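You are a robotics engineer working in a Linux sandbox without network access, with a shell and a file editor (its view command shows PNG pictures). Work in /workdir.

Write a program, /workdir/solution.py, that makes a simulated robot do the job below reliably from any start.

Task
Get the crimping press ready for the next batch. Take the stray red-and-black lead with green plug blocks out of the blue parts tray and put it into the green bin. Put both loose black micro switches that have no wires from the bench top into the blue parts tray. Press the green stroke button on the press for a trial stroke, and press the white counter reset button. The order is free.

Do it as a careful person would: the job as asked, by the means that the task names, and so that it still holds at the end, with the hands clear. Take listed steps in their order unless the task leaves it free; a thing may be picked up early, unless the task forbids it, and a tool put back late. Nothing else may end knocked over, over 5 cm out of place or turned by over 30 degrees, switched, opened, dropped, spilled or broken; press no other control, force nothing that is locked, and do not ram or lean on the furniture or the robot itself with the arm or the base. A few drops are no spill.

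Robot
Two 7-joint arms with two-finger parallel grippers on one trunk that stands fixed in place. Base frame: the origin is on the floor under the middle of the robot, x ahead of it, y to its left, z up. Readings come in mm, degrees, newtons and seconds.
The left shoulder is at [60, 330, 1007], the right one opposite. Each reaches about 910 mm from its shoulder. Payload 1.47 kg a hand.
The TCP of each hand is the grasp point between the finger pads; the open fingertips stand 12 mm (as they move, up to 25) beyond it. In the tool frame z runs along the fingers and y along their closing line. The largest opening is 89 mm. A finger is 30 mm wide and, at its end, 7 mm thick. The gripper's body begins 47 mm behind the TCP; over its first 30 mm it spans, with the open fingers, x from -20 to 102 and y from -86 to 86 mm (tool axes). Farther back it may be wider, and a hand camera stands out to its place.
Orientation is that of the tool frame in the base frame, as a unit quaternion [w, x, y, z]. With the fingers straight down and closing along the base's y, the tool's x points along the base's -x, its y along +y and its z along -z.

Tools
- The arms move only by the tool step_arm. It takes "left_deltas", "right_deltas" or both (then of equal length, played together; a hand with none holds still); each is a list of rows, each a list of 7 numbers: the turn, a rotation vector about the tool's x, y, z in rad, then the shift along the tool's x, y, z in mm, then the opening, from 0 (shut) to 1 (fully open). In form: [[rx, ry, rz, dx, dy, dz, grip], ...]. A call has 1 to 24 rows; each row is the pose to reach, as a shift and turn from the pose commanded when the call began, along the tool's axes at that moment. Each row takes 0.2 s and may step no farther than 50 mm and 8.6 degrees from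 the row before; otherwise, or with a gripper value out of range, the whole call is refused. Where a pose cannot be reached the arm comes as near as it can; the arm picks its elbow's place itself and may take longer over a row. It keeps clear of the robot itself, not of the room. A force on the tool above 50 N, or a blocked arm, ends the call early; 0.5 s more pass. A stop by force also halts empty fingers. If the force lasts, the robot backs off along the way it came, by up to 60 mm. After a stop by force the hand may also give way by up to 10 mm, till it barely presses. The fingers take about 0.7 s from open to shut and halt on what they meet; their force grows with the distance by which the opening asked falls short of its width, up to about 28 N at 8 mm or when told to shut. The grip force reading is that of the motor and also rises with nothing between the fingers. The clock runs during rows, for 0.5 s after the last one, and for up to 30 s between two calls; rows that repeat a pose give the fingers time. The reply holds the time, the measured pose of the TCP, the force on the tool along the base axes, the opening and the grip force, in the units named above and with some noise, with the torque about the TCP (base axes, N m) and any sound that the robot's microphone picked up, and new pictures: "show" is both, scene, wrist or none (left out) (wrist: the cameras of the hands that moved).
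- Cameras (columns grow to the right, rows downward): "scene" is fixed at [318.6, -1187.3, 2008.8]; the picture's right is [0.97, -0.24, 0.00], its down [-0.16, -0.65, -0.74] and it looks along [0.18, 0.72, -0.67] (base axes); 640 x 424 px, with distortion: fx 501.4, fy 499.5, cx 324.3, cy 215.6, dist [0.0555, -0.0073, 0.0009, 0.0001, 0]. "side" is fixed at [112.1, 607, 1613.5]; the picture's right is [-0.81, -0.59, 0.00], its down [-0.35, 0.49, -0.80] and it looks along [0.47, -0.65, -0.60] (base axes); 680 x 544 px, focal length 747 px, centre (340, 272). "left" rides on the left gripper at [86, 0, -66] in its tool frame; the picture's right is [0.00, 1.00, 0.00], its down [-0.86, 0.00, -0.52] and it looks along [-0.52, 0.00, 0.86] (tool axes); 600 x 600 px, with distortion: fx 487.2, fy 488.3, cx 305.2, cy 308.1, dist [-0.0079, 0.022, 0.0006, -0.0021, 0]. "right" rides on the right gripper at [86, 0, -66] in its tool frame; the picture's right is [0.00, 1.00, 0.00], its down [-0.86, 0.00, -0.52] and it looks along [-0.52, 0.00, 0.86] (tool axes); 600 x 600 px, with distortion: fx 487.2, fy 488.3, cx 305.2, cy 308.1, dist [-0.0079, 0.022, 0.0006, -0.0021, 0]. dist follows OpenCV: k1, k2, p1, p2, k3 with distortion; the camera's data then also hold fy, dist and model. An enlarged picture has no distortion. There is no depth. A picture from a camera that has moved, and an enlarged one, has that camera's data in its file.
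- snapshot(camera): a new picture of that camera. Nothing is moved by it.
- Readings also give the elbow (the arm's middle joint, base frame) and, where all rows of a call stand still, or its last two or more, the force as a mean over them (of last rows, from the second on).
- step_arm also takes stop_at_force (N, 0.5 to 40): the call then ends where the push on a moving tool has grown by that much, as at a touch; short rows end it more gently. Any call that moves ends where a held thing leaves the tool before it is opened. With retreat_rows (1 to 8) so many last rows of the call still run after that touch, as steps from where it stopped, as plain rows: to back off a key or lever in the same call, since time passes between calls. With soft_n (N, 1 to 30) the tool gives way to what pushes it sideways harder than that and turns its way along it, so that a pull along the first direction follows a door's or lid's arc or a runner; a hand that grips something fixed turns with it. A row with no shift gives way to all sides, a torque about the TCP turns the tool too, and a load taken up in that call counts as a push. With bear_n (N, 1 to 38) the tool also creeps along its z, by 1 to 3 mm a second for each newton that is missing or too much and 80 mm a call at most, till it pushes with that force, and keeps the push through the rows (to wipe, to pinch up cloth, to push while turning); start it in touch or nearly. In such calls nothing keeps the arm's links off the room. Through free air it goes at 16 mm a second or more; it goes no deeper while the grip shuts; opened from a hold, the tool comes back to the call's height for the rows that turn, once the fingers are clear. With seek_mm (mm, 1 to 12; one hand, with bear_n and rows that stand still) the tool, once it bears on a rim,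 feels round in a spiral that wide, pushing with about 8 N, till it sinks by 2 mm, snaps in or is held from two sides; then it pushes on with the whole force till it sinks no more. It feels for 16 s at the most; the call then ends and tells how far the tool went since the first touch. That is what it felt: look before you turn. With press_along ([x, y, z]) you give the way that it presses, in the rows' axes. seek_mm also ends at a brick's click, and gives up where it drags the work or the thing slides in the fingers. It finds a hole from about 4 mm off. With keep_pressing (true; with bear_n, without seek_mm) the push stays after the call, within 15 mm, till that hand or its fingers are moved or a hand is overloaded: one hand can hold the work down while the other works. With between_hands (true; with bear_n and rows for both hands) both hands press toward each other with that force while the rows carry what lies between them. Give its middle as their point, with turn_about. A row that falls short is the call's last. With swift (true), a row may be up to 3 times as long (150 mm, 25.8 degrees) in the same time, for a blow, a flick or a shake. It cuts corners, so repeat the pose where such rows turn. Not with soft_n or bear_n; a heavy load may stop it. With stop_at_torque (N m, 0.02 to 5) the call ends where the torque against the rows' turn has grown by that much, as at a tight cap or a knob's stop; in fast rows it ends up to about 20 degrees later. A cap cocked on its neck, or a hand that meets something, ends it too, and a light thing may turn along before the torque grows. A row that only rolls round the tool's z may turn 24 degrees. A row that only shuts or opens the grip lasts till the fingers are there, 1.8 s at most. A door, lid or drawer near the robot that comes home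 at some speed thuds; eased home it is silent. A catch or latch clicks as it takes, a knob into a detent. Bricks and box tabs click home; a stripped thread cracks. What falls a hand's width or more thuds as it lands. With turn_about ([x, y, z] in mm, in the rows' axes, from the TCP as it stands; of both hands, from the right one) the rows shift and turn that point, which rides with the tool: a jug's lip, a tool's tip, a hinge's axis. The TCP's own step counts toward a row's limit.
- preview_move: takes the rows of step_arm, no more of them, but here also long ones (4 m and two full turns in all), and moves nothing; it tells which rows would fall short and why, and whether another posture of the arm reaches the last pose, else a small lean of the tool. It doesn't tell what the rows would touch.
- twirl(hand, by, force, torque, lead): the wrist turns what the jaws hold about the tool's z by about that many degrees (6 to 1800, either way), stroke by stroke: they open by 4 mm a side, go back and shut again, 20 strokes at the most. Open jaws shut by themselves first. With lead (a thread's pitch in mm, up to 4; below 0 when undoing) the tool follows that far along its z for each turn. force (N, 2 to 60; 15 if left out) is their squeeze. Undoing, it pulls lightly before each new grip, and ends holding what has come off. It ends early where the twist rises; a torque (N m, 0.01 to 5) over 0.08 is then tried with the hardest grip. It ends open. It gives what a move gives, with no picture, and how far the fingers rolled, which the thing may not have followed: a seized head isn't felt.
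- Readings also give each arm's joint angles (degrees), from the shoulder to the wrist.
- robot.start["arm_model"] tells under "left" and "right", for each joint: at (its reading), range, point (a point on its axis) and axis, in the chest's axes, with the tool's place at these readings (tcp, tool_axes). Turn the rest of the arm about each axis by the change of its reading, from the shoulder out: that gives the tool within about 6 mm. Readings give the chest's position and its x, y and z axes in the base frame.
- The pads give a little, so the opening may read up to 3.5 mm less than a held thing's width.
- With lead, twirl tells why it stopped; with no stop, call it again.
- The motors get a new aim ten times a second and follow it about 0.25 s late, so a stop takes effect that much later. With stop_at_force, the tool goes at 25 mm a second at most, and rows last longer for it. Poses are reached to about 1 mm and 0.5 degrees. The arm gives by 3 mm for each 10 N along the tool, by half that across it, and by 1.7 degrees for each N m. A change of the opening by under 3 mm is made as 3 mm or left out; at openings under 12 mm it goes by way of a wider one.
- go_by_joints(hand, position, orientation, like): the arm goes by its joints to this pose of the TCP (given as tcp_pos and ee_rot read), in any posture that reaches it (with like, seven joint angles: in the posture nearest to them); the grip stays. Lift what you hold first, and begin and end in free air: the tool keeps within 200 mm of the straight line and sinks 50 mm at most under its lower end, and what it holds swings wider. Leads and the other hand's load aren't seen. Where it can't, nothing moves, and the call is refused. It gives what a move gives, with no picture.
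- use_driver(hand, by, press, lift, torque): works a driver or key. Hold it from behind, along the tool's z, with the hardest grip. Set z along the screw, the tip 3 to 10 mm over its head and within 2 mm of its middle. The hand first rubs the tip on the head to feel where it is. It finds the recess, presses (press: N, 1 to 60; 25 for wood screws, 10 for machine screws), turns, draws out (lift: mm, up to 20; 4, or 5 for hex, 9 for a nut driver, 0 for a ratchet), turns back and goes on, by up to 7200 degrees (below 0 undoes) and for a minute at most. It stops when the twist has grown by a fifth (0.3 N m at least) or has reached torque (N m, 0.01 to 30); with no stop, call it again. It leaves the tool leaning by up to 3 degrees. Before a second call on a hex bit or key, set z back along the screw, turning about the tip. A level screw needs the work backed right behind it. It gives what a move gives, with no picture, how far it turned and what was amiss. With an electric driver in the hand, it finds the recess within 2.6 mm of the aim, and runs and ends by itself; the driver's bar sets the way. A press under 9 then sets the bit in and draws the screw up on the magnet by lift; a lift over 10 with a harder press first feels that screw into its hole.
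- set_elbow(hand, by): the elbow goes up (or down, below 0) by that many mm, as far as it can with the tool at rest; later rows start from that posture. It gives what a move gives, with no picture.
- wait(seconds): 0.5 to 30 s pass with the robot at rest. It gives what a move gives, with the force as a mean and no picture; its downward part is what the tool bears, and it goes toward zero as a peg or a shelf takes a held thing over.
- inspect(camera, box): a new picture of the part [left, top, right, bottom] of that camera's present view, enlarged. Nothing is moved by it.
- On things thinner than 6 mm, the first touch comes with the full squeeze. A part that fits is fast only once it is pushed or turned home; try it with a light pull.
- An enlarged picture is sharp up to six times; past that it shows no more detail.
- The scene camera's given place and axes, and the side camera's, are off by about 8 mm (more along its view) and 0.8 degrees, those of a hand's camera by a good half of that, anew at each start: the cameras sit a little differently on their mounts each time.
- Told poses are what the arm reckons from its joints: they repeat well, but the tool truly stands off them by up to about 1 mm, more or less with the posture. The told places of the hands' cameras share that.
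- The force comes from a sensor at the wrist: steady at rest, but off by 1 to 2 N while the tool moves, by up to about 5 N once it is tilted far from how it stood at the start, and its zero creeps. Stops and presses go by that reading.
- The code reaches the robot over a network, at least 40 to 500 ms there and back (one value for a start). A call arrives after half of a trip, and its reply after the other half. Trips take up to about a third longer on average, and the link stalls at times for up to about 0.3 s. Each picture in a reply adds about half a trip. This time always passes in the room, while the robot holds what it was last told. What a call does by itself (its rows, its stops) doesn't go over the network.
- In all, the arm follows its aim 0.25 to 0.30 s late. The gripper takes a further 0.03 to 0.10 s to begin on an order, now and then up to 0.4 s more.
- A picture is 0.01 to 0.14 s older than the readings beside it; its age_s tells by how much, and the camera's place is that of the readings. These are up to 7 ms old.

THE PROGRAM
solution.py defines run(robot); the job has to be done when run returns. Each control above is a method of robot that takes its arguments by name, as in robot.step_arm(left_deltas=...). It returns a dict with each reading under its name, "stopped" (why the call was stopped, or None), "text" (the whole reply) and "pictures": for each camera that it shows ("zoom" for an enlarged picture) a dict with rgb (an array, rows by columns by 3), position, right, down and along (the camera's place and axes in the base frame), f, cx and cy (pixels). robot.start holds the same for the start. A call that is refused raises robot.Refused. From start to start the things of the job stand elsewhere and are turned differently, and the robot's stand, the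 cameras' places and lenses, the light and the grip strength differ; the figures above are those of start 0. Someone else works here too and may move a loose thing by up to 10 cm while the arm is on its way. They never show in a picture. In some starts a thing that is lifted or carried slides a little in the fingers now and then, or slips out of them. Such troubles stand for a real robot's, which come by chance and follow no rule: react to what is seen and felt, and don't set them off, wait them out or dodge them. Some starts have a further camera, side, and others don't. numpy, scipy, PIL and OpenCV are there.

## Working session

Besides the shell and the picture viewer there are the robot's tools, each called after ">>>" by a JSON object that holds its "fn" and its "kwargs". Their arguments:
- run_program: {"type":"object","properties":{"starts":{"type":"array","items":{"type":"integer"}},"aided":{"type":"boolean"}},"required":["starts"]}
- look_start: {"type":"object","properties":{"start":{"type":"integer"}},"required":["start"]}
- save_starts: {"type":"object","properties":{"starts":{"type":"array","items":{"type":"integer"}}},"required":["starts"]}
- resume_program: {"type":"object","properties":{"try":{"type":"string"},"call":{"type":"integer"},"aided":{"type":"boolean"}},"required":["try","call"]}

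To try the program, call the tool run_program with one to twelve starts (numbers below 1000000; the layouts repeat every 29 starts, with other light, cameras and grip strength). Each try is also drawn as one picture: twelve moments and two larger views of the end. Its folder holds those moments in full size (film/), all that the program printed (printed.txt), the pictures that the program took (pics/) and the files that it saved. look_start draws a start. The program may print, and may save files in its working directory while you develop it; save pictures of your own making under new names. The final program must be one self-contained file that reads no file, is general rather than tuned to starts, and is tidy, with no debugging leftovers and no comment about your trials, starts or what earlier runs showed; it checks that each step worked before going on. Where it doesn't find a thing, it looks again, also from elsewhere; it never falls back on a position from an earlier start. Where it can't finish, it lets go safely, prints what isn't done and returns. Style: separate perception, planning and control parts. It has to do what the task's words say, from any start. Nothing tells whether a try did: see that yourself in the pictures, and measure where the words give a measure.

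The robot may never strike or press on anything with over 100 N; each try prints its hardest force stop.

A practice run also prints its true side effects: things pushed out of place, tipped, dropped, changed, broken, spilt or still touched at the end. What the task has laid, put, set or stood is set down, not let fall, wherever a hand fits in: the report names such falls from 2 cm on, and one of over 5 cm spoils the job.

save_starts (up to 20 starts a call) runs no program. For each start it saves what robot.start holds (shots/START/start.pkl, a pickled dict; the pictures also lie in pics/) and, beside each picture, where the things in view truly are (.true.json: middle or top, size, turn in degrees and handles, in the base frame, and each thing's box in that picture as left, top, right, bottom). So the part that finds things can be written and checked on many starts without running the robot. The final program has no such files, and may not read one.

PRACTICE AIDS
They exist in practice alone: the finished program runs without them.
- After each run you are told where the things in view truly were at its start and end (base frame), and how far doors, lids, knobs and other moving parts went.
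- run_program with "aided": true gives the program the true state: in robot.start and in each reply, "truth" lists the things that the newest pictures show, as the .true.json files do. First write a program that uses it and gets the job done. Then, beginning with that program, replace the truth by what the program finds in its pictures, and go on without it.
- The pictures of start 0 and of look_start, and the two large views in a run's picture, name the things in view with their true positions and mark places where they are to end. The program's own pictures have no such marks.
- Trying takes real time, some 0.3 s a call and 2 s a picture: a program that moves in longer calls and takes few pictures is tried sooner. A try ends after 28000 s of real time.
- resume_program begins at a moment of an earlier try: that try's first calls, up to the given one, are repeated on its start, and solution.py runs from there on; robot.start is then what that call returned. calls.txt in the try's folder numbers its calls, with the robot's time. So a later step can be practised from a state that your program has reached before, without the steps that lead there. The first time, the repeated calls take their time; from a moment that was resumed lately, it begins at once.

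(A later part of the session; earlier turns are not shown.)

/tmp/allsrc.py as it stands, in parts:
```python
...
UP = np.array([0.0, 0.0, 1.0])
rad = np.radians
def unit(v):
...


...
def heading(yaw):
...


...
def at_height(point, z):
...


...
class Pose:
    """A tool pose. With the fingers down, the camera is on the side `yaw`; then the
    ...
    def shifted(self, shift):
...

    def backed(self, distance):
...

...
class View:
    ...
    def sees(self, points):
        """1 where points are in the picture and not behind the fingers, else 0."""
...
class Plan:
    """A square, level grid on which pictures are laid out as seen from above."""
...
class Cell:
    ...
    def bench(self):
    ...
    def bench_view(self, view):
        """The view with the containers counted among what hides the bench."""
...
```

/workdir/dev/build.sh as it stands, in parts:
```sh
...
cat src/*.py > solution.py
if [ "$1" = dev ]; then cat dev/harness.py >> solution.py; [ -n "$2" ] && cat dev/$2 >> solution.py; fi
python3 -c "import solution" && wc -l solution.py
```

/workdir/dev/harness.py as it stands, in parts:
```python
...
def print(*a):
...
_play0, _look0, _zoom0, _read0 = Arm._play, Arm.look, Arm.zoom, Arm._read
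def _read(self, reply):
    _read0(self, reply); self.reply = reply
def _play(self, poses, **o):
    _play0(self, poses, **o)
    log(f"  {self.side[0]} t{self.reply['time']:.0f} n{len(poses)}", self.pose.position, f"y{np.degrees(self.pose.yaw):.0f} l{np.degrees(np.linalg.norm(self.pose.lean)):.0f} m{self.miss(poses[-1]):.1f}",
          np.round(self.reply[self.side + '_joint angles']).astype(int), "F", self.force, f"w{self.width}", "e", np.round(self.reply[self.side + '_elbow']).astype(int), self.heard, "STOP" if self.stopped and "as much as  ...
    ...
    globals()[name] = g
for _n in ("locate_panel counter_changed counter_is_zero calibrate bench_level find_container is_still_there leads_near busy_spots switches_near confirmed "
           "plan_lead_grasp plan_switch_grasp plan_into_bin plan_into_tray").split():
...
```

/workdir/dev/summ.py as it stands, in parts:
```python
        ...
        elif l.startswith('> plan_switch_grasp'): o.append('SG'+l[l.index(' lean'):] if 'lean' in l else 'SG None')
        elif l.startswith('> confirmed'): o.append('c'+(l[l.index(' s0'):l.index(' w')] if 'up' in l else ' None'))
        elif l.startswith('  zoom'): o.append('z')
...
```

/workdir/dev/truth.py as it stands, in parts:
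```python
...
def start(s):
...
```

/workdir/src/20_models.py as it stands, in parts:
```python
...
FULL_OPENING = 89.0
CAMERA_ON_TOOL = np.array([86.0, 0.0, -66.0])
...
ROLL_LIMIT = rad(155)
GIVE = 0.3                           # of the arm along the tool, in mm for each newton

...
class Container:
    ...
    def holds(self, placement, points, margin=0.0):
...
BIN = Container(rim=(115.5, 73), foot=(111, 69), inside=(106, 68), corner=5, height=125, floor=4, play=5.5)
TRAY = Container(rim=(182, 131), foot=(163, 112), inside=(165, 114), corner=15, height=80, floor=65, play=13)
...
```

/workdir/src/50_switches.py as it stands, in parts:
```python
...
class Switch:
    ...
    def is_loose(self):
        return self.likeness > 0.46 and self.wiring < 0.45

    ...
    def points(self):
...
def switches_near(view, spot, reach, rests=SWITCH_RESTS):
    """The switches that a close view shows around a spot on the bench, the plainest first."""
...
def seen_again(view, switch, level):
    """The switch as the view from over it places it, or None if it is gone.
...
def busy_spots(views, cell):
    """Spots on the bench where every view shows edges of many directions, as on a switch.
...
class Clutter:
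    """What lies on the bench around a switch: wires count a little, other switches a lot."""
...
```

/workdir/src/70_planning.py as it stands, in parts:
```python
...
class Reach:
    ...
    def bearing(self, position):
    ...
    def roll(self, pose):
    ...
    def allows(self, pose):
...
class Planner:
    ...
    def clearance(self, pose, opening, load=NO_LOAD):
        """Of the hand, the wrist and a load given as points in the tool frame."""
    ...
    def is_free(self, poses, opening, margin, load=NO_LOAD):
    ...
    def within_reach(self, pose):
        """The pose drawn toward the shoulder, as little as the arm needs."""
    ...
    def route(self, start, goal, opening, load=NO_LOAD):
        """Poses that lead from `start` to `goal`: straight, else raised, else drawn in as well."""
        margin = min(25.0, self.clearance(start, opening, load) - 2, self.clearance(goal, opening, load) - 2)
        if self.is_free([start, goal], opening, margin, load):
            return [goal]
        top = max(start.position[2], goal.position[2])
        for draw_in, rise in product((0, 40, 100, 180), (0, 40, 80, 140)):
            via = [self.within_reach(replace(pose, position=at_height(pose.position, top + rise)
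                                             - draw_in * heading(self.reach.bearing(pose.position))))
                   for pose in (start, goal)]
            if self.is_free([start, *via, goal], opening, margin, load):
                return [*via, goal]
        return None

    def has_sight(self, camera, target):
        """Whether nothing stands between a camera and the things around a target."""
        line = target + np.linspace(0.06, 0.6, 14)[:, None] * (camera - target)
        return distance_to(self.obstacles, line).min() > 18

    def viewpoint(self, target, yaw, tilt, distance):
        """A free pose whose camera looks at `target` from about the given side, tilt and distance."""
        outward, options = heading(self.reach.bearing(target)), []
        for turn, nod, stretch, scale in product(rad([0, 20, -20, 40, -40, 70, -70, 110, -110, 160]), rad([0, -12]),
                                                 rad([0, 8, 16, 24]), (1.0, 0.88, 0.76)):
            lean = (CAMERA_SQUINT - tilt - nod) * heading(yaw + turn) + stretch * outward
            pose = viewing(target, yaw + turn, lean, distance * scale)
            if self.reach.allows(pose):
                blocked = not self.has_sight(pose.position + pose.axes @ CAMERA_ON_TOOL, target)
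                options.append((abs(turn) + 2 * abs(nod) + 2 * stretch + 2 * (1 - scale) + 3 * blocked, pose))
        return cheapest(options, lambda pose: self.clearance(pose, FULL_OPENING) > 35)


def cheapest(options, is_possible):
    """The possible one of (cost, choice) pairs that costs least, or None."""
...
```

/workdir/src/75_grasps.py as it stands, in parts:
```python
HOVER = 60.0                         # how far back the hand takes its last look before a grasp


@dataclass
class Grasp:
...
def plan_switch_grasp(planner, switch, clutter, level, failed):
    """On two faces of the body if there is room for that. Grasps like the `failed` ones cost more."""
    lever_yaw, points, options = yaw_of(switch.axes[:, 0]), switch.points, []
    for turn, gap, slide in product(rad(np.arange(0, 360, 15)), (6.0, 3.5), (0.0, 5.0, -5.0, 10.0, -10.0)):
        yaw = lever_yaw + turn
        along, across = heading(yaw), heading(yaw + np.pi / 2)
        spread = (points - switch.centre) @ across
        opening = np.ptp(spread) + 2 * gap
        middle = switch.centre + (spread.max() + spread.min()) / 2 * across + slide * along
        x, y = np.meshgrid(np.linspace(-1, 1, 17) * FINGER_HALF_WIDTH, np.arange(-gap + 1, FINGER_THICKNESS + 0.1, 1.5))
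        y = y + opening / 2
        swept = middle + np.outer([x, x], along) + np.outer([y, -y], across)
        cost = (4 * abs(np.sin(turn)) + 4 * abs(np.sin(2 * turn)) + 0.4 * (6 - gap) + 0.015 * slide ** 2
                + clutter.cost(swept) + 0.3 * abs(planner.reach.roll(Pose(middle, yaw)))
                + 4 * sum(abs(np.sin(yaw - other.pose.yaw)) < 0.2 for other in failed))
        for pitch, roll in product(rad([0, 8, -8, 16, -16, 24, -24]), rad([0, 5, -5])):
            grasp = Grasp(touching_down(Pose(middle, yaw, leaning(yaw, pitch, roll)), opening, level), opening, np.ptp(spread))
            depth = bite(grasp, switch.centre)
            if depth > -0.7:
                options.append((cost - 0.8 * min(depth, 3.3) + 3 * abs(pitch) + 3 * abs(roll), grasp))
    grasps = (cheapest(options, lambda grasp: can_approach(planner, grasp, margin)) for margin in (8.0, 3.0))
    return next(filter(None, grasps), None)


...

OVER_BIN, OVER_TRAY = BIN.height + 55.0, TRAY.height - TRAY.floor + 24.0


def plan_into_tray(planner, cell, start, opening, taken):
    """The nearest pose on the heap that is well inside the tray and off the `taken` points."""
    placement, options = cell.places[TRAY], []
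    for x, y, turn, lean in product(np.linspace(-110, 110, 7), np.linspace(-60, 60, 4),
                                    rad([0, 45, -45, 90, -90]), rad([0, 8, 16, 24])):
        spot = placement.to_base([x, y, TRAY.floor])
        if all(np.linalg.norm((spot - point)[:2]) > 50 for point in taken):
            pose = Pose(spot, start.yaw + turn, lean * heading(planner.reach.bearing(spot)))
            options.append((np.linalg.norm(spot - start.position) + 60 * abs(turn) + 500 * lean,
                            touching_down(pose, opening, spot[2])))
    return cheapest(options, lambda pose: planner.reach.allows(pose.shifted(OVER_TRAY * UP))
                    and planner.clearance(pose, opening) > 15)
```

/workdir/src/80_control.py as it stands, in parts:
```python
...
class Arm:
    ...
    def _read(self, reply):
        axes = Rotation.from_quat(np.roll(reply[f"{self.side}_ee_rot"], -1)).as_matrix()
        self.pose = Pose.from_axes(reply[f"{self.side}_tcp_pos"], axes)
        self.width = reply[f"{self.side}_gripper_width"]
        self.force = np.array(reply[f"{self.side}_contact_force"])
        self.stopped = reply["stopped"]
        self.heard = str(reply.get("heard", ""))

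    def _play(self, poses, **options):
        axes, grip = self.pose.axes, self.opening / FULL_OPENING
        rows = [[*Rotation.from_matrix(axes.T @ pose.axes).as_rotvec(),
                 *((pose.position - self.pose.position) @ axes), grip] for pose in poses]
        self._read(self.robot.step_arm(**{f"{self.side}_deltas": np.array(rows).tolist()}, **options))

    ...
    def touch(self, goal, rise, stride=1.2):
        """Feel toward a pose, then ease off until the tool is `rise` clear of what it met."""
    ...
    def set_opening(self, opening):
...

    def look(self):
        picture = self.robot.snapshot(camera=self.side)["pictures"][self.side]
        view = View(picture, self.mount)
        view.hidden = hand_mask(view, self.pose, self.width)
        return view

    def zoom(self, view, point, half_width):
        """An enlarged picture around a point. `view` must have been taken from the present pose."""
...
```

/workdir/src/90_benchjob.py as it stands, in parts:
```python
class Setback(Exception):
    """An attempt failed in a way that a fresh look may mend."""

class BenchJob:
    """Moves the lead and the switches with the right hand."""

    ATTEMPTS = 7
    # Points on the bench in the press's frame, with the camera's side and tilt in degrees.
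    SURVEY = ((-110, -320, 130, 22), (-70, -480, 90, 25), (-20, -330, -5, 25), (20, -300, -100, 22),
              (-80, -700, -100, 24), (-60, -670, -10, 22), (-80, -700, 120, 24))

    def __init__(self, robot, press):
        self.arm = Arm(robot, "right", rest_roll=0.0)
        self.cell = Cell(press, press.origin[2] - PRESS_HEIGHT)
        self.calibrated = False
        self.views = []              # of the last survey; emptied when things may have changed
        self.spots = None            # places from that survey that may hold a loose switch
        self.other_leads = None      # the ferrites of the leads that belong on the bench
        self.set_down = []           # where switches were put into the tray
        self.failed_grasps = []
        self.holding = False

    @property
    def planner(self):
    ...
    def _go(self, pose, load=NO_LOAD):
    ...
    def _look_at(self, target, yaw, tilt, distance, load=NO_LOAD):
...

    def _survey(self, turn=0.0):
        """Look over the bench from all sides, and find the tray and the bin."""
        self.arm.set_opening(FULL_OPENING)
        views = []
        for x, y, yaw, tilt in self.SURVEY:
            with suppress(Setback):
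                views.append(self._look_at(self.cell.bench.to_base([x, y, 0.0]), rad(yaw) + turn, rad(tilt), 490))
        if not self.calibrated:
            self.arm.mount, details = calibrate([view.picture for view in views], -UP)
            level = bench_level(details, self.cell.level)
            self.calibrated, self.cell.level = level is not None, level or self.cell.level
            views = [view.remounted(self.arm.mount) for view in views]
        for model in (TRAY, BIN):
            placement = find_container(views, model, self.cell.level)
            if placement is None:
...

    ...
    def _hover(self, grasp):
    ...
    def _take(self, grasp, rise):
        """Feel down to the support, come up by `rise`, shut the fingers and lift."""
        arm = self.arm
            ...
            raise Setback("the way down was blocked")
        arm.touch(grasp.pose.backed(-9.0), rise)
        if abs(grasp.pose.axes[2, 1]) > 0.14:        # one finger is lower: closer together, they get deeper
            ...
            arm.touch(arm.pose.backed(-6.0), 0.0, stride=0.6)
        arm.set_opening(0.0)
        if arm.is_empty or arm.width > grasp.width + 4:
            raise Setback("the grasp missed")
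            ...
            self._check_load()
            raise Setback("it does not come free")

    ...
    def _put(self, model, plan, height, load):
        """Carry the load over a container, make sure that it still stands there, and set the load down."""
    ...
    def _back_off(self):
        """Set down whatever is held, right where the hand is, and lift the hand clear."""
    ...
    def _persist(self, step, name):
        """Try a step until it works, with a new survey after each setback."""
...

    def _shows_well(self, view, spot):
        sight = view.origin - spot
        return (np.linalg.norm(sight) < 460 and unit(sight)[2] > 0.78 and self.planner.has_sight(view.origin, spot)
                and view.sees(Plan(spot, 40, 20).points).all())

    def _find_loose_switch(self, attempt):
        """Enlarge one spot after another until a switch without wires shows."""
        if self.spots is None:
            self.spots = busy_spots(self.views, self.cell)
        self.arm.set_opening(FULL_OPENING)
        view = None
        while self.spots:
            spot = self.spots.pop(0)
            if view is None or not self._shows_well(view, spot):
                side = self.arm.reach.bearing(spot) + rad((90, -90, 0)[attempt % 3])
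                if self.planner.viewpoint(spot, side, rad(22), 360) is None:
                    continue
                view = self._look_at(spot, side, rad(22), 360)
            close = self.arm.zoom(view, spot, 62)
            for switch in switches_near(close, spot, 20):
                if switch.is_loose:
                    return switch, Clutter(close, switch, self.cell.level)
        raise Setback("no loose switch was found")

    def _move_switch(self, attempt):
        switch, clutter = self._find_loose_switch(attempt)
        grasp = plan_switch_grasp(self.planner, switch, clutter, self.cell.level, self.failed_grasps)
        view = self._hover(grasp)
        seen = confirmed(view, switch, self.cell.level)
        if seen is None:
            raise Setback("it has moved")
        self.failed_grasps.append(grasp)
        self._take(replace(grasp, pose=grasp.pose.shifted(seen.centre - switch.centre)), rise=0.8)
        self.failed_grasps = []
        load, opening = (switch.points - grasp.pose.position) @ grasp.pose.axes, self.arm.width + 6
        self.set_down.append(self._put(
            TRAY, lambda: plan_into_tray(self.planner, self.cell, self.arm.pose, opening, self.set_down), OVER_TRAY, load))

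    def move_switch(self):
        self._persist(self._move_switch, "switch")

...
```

```bash
cd /workdir && python3 - <<'E'
def sub(f,a,b):
    s=open(f).read(); assert s.count(a)==1,(f,a,s.count(a)); open(f,'w').write(s.replace(a,b))
sub('src/50_switches.py','self.likeness > 0.46 and','self.likeness > 0.44 and')

# --- planning
f='src/70_planning.py'
sub(f,'''        margin = min(25.0, self.clearance(start, opening, load) - 2, self.clearance(goal, opening, load) - 2)
        if self.is_free([start, goal], opening, margin, load):
            return [goal]
        top = max(start.position[2], goal.position[2])
        for draw_in, rise in product((0, 40, 100, 180), (0, 40, 80, 140)):
            via = [self.within_reach(replace(pose, position=at_height(pose.position, top + rise)
                                             - draw_in * heading(self.reach.bearing(pose.position))))
                   for pose in (start, goal)]
            if self.is_free([start, *via, goal], opening, margin, load):
                return [*via, goal]
        return None
''','''        room = min(self.clearance(pose, opening, load) for pose in (start, goal)) - 2
        top = max(start.position[2], goal.position[2])
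        for margin in sorted({min(room, 25.0), min(room, 12.0)}, reverse=True):
            if self.is_free([start, goal], opening, margin, load):
                return [goal]
            for draw_in, rise in product((0, 40, 100, 180), (0, 15, 40, 80, 140)):
                via = [self.within_reach(replace(pose, position=at_height(pose.position, top + rise)
                                                 - draw_in * heading(self.reach.bearing(pose.position))))
                       for pose in (start, goal)]
                if self.is_free([start, *via, goal], opening, margin, load):
                    return [*via, goal]
        return None
''')
sub(f,'''    def has_sight(self, camera, target):
        """Whether nothing stands between a camera and the things around a target."""
        line = target + np.linspace(0.06, 0.6, 14)[:, None] * (camera - target)
''','''    def has_sight(self, pose, target):
        """Whether nothing stands between the hand's camera and the things around a target."""
        line = target + np.linspace(0.06, 0.6, 14)[:, None] * (pose.position + pose.axes @ CAMERA_ON_TOOL - target)
''')
sub(f,'''not self.has_sight(pose.position + pose.axes @ CAMERA_ON_TOOL, target)''','''not self.has_sight(pose, target)''')

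f='src/75_grasps.py'
sub(f,'''HOVER = 60.0                         # how far back the hand takes its last look before a grasp
''','''HOVER = 60.0                         # how far back the hand takes its last look before a grasp
OVER_BIN = BIN.height + 55.0         # how far over their floors the hand enters the containers
OVER_TRAY = TRAY.height - TRAY.floor + 28.0
''')
sub(f,'''OVER_BIN, OVER_TRAY = BIN.height + 55.0, TRAY.height - TRAY.floor + 24.0


''','')
sub(f,'''                + 4 * sum(abs(np.sin(yaw - other.pose.yaw)) < 0.2 for other in failed))
''','''                + 1.5 * (not planner.has_sight(Pose(middle + (HOVER + 20) * UP, yaw), switch.centre))
                + 4 * sum(abs(np.sin(yaw - other.pose.yaw)) < 0.2 for other in failed))
''')
sub(f,'''    """The nearest pose on the heap that is well inside the tray and off the `taken` points."""''',
'''    """The nearest pose on the heap that is well inside the tray, well off the press and off the `taken` points."""''')
sub(f,'''    return cheapest(options, lambda pose: planner.reach.allows(pose.shifted(OVER_TRAY * UP))
                    and planner.clearance(pose, opening) > 15)''','''    return cheapest(options, lambda pose: planner.reach.allows(pose.shifted(OVER_TRAY * UP))
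                    and planner.clearance(pose, opening) > 15
                    and planner.clearance(pose.shifted(2 * OVER_TRAY * UP), opening) > 45)''')

# --- control
f='src/80_control.py'
sub(f,'''        self.width = reply[f"{self.side}_gripper_width"]
''','''        self.joints = reply[f"{self.side}_joint angles"]
        self.width = reply[f"{self.side}_gripper_width"]
''')
sub(f,'''    def _play(self, poses, **options):
        axes, grip = self.pose.axes, self.opening / FULL_OPENING
        rows = [[*Rotation.from_matrix(axes.T @ pose.axes).as_rotvec(),
                 *((pose.position - self.pose.position) @ axes), grip] for pose in poses]
''','''    def _play(self, poses, openings=None, **options):
        axes = self.pose.axes
        rows = [[*Rotation.from_matrix(axes.T @ pose.axes).as_rotvec(),
                 *((pose.position - self.pose.position) @ axes), opening / FULL_OPENING]
                for pose, opening in zip(poses, openings or [self.opening] * len(poses))]
''')
sub(f,'''    def look(self):''','''    def grip(self, width):
        """Shut the fingers on a thing of about that width, by small steps until they are on it."""
        openings = [*np.arange(self.opening - 3.2, max(width - 4.0, 0.0), -3.2), 0.0, 0.0, 0.0]
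        self.opening = 0.0
        self._play([self.pose] * len(openings), openings)

    def untwist(self):
        """Swing the elbow back up, with the tool where it is, if long travels have wound it aside."""
        if abs(self.joints[2]) > 50:
            orientation = np.roll(Rotation.from_matrix(self.pose.axes).as_quat(), 1)
            with suppress(self.robot.Refused):
                self._read(self.robot.go_by_joints(hand=self.side, position=self.pose.position.tolist(),
                                                   orientation=orientation.tolist(), like=ELBOW_UP))

    def look(self):''')
sub('src/20_models.py','''GIVE = 0.3 ''','''ELBOW_UP = [0, -20, 0, 60, 0, 80, 0]  # joint angles in degrees, with the hand down and ahead
GIVE = 0.3 ''')

f='src/90_benchjob.py'
sub(f,'''        arm.touch(grasp.pose.backed(-9.0), rise)''','''        arm.touch(grasp.pose.backed(-14.0), rise)''')
sub(f,'''        arm.set_opening(0.0)
        if arm.is_empty or''','''        arm.grip(grasp.width)
        if arm.is_empty or''')
sub(f,'''            self.holding = False
            raise Setback("it slipped out of the fingers")''','''            self.holding = False
            raise Slip("it slipped out of the fingers")''')
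sub(f,'''            raise Setback("it does not come free")''','''            raise Snag("it does not come free")''')
sub(f,'''class BenchJob:''','''class Slip(Setback):
    """The load left the fingers."""


class Snag(Setback):
    """The load held on to the bench."""


class BenchJob:''')
sub(f,'''        self.failed_grasps = []
        self.holding = False

    @property''','''        self.dropped_over_tray = 0   # switches that slipped out there
        self.tied = []               # where switches did not come free
        self.empty_searches = 0
        self.failed_grasps = []
        self.holding = False

    @property''')
sub(f,'''    def _survey(self, turn=0.0):
        """Look over the bench from all sides, and find the tray and the bin."""
        self.arm.set_opening(FULL_OPENING)
''','''    def _rest(self):
        self._go(Pose(self.arm.reach.shoulder + [300.0, 0.0, 150.0], 0.0))

    def _survey(self, turn=0.0):
        """Look over the bench from all sides, and find the tray and the bin."""
        self.arm.set_opening(FULL_OPENING)
        if self.calibrated:
            with suppress(Setback):
                self._rest()
                self.arm.untwist()
''')
s=open(f).read()
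a=s.index('    def _shows_well'); 
s=s[:a]+'''    def _shows_well(self, view, spot):
        sight = view.origin - spot
        return (np.linalg.norm(sight) < 460 and unit(sight)[2] > 0.78 and self.planner.has_sight(self.arm.pose, spot)
                and view.sees(Plan(spot, 40, 20).points).all())

    def _look_closely(self, spot, side):
        """A view of a spot from a side of the arm's line to it, or None if the hand can't get there."""
        with suppress(Setback):
            return self._look_at(spot, self.arm.reach.bearing(spot) + side, rad(22), 360)
        return None

    def _loose_switch_at(self, view, spot, reach):
        """The plainest switch without wires around a spot and its enlarged picture, or None."""
        close = self.cell.bench_view(self.arm.zoom(view, spot, 62))
        for switch in switches_near(close, spot, reach):
            if switch.is_loose and all(np.linalg.norm(switch.centre - place) > 12 for place in self.tied):
                return switch, close
        return None

    def _find_loose_switch(self, attempt):
        """Enlarge one spot after another until a switch shows no wires from two sides."""
        if self.spots is None:
            self.spots = busy_spots(self.views, self.cell)
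        self.arm.set_opening(FULL_OPENING)
        view = None
        while self.spots:
            spot = self.spots.pop(0)
            if view is None or not self._shows_well(view, spot):
                view = self._look_closely(spot, rad((90, -90, 0)[attempt % 3]))
            first = view and self._loose_switch_at(view, spot, 20)
            if first:
                spot = at_height(first[0].centre, self.cell.level)
                view = self._look_closely(spot, -np.copysign(rad(80), self.arm.reach.roll(self.arm.pose)))
                second = view and self._loose_switch_at(view, spot, 5)
                if second:
                    return max(first, second, key=lambda found: found[0].likeness)
        return None

    def _carry_switch(self, switch, close):
        clutter = Clutter(close, switch, self.cell.level)
        grasp = plan_switch_grasp(self.planner, switch, clutter, self.cell.level, self.failed_grasps)
        seen = seen_again(self.cell.bench_view(self._hover(grasp)), switch, self.cell.level)
        if seen is None:
            raise Setback("it has moved")
        self.failed_grasps.append(grasp)
        self._take(replace(grasp, pose=grasp.pose.shifted(seen.centre - switch.centre)), rise=0.8)
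        self.failed_grasps = []
        load, opening = (switch.points - grasp.pose.position) @ grasp.pose.axes, self.arm.width + 6
        self.set_down.append(self._put(
            TRAY, lambda: plan_into_tray(self.planner, self.cell, self.arm.pose, opening, self.set_down), OVER_TRAY, load))

    def _move_switch(self, attempt):
        found = self._find_loose_switch(attempt)
        if found is None:
            self.empty_searches, self.tied = self.empty_searches + 1, []
            if self.dropped_over_tray and self.empty_searches >= 2:
                self.dropped_over_tray -= 1
                print("A switch slipped out over the tray and is nowhere on the bench, so it lies in the tray.")
                return
            raise Setback("no loose switch was found")
        self.empty_searches = 0
        try:
            self._carry_switch(*found)
        except Slip:
            self.dropped_over_tray += bool(TRAY.holds(self.cell.places[TRAY], self.arm.pose.position, margin=-20))
            raise
        except Snag:
            self.tied.append(found[0].centre)
            raise

    def move_switch(self):
        self._persist(self._move_switch, "switch")

    def park(self):
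        self._back_off()
        with suppress(Setback):
            self._rest()


'''
open(f,'w').write(s)
sub('dev/harness.py','def _play(self, poses, **o):\n    _play0(self, poses, **o)','def _play(self, poses, *a, **o):\n    _play0(self, poses, *a, **o)')
sub('dev/harness.py','switches_near confirmed','switches_near seen_again')
sub('dev/summ.py',"'> confirmed'","'> seen_again'")
E
dev/build.sh dev; grep -n "joint" runs/007_start8/calls.txt | head -2; python3 - <<'E'
import pickle
s=pickle.load(open('/workdir/shots/0/start.pkl','rb')); print([k for k in s])
E
```

```text
1703 solution.py
['stopped', 'text', 'time', 'left_tcp_pos', 'left_ee_rot', 'left_contact_force', 'left_torque', 'left_gripper_width', 'left_gripper_force', 'left_joint angles', 'left_elbow', 'right_tcp_pos', 'right_ee_rot', 'right_contact_force', 'right_torque', 'right_gripper_width', 'right_gripper_force', 'right_joint angles', 'right_elbow', 'chest position', 'chest axes', 'pictures', 'arm_model']
```

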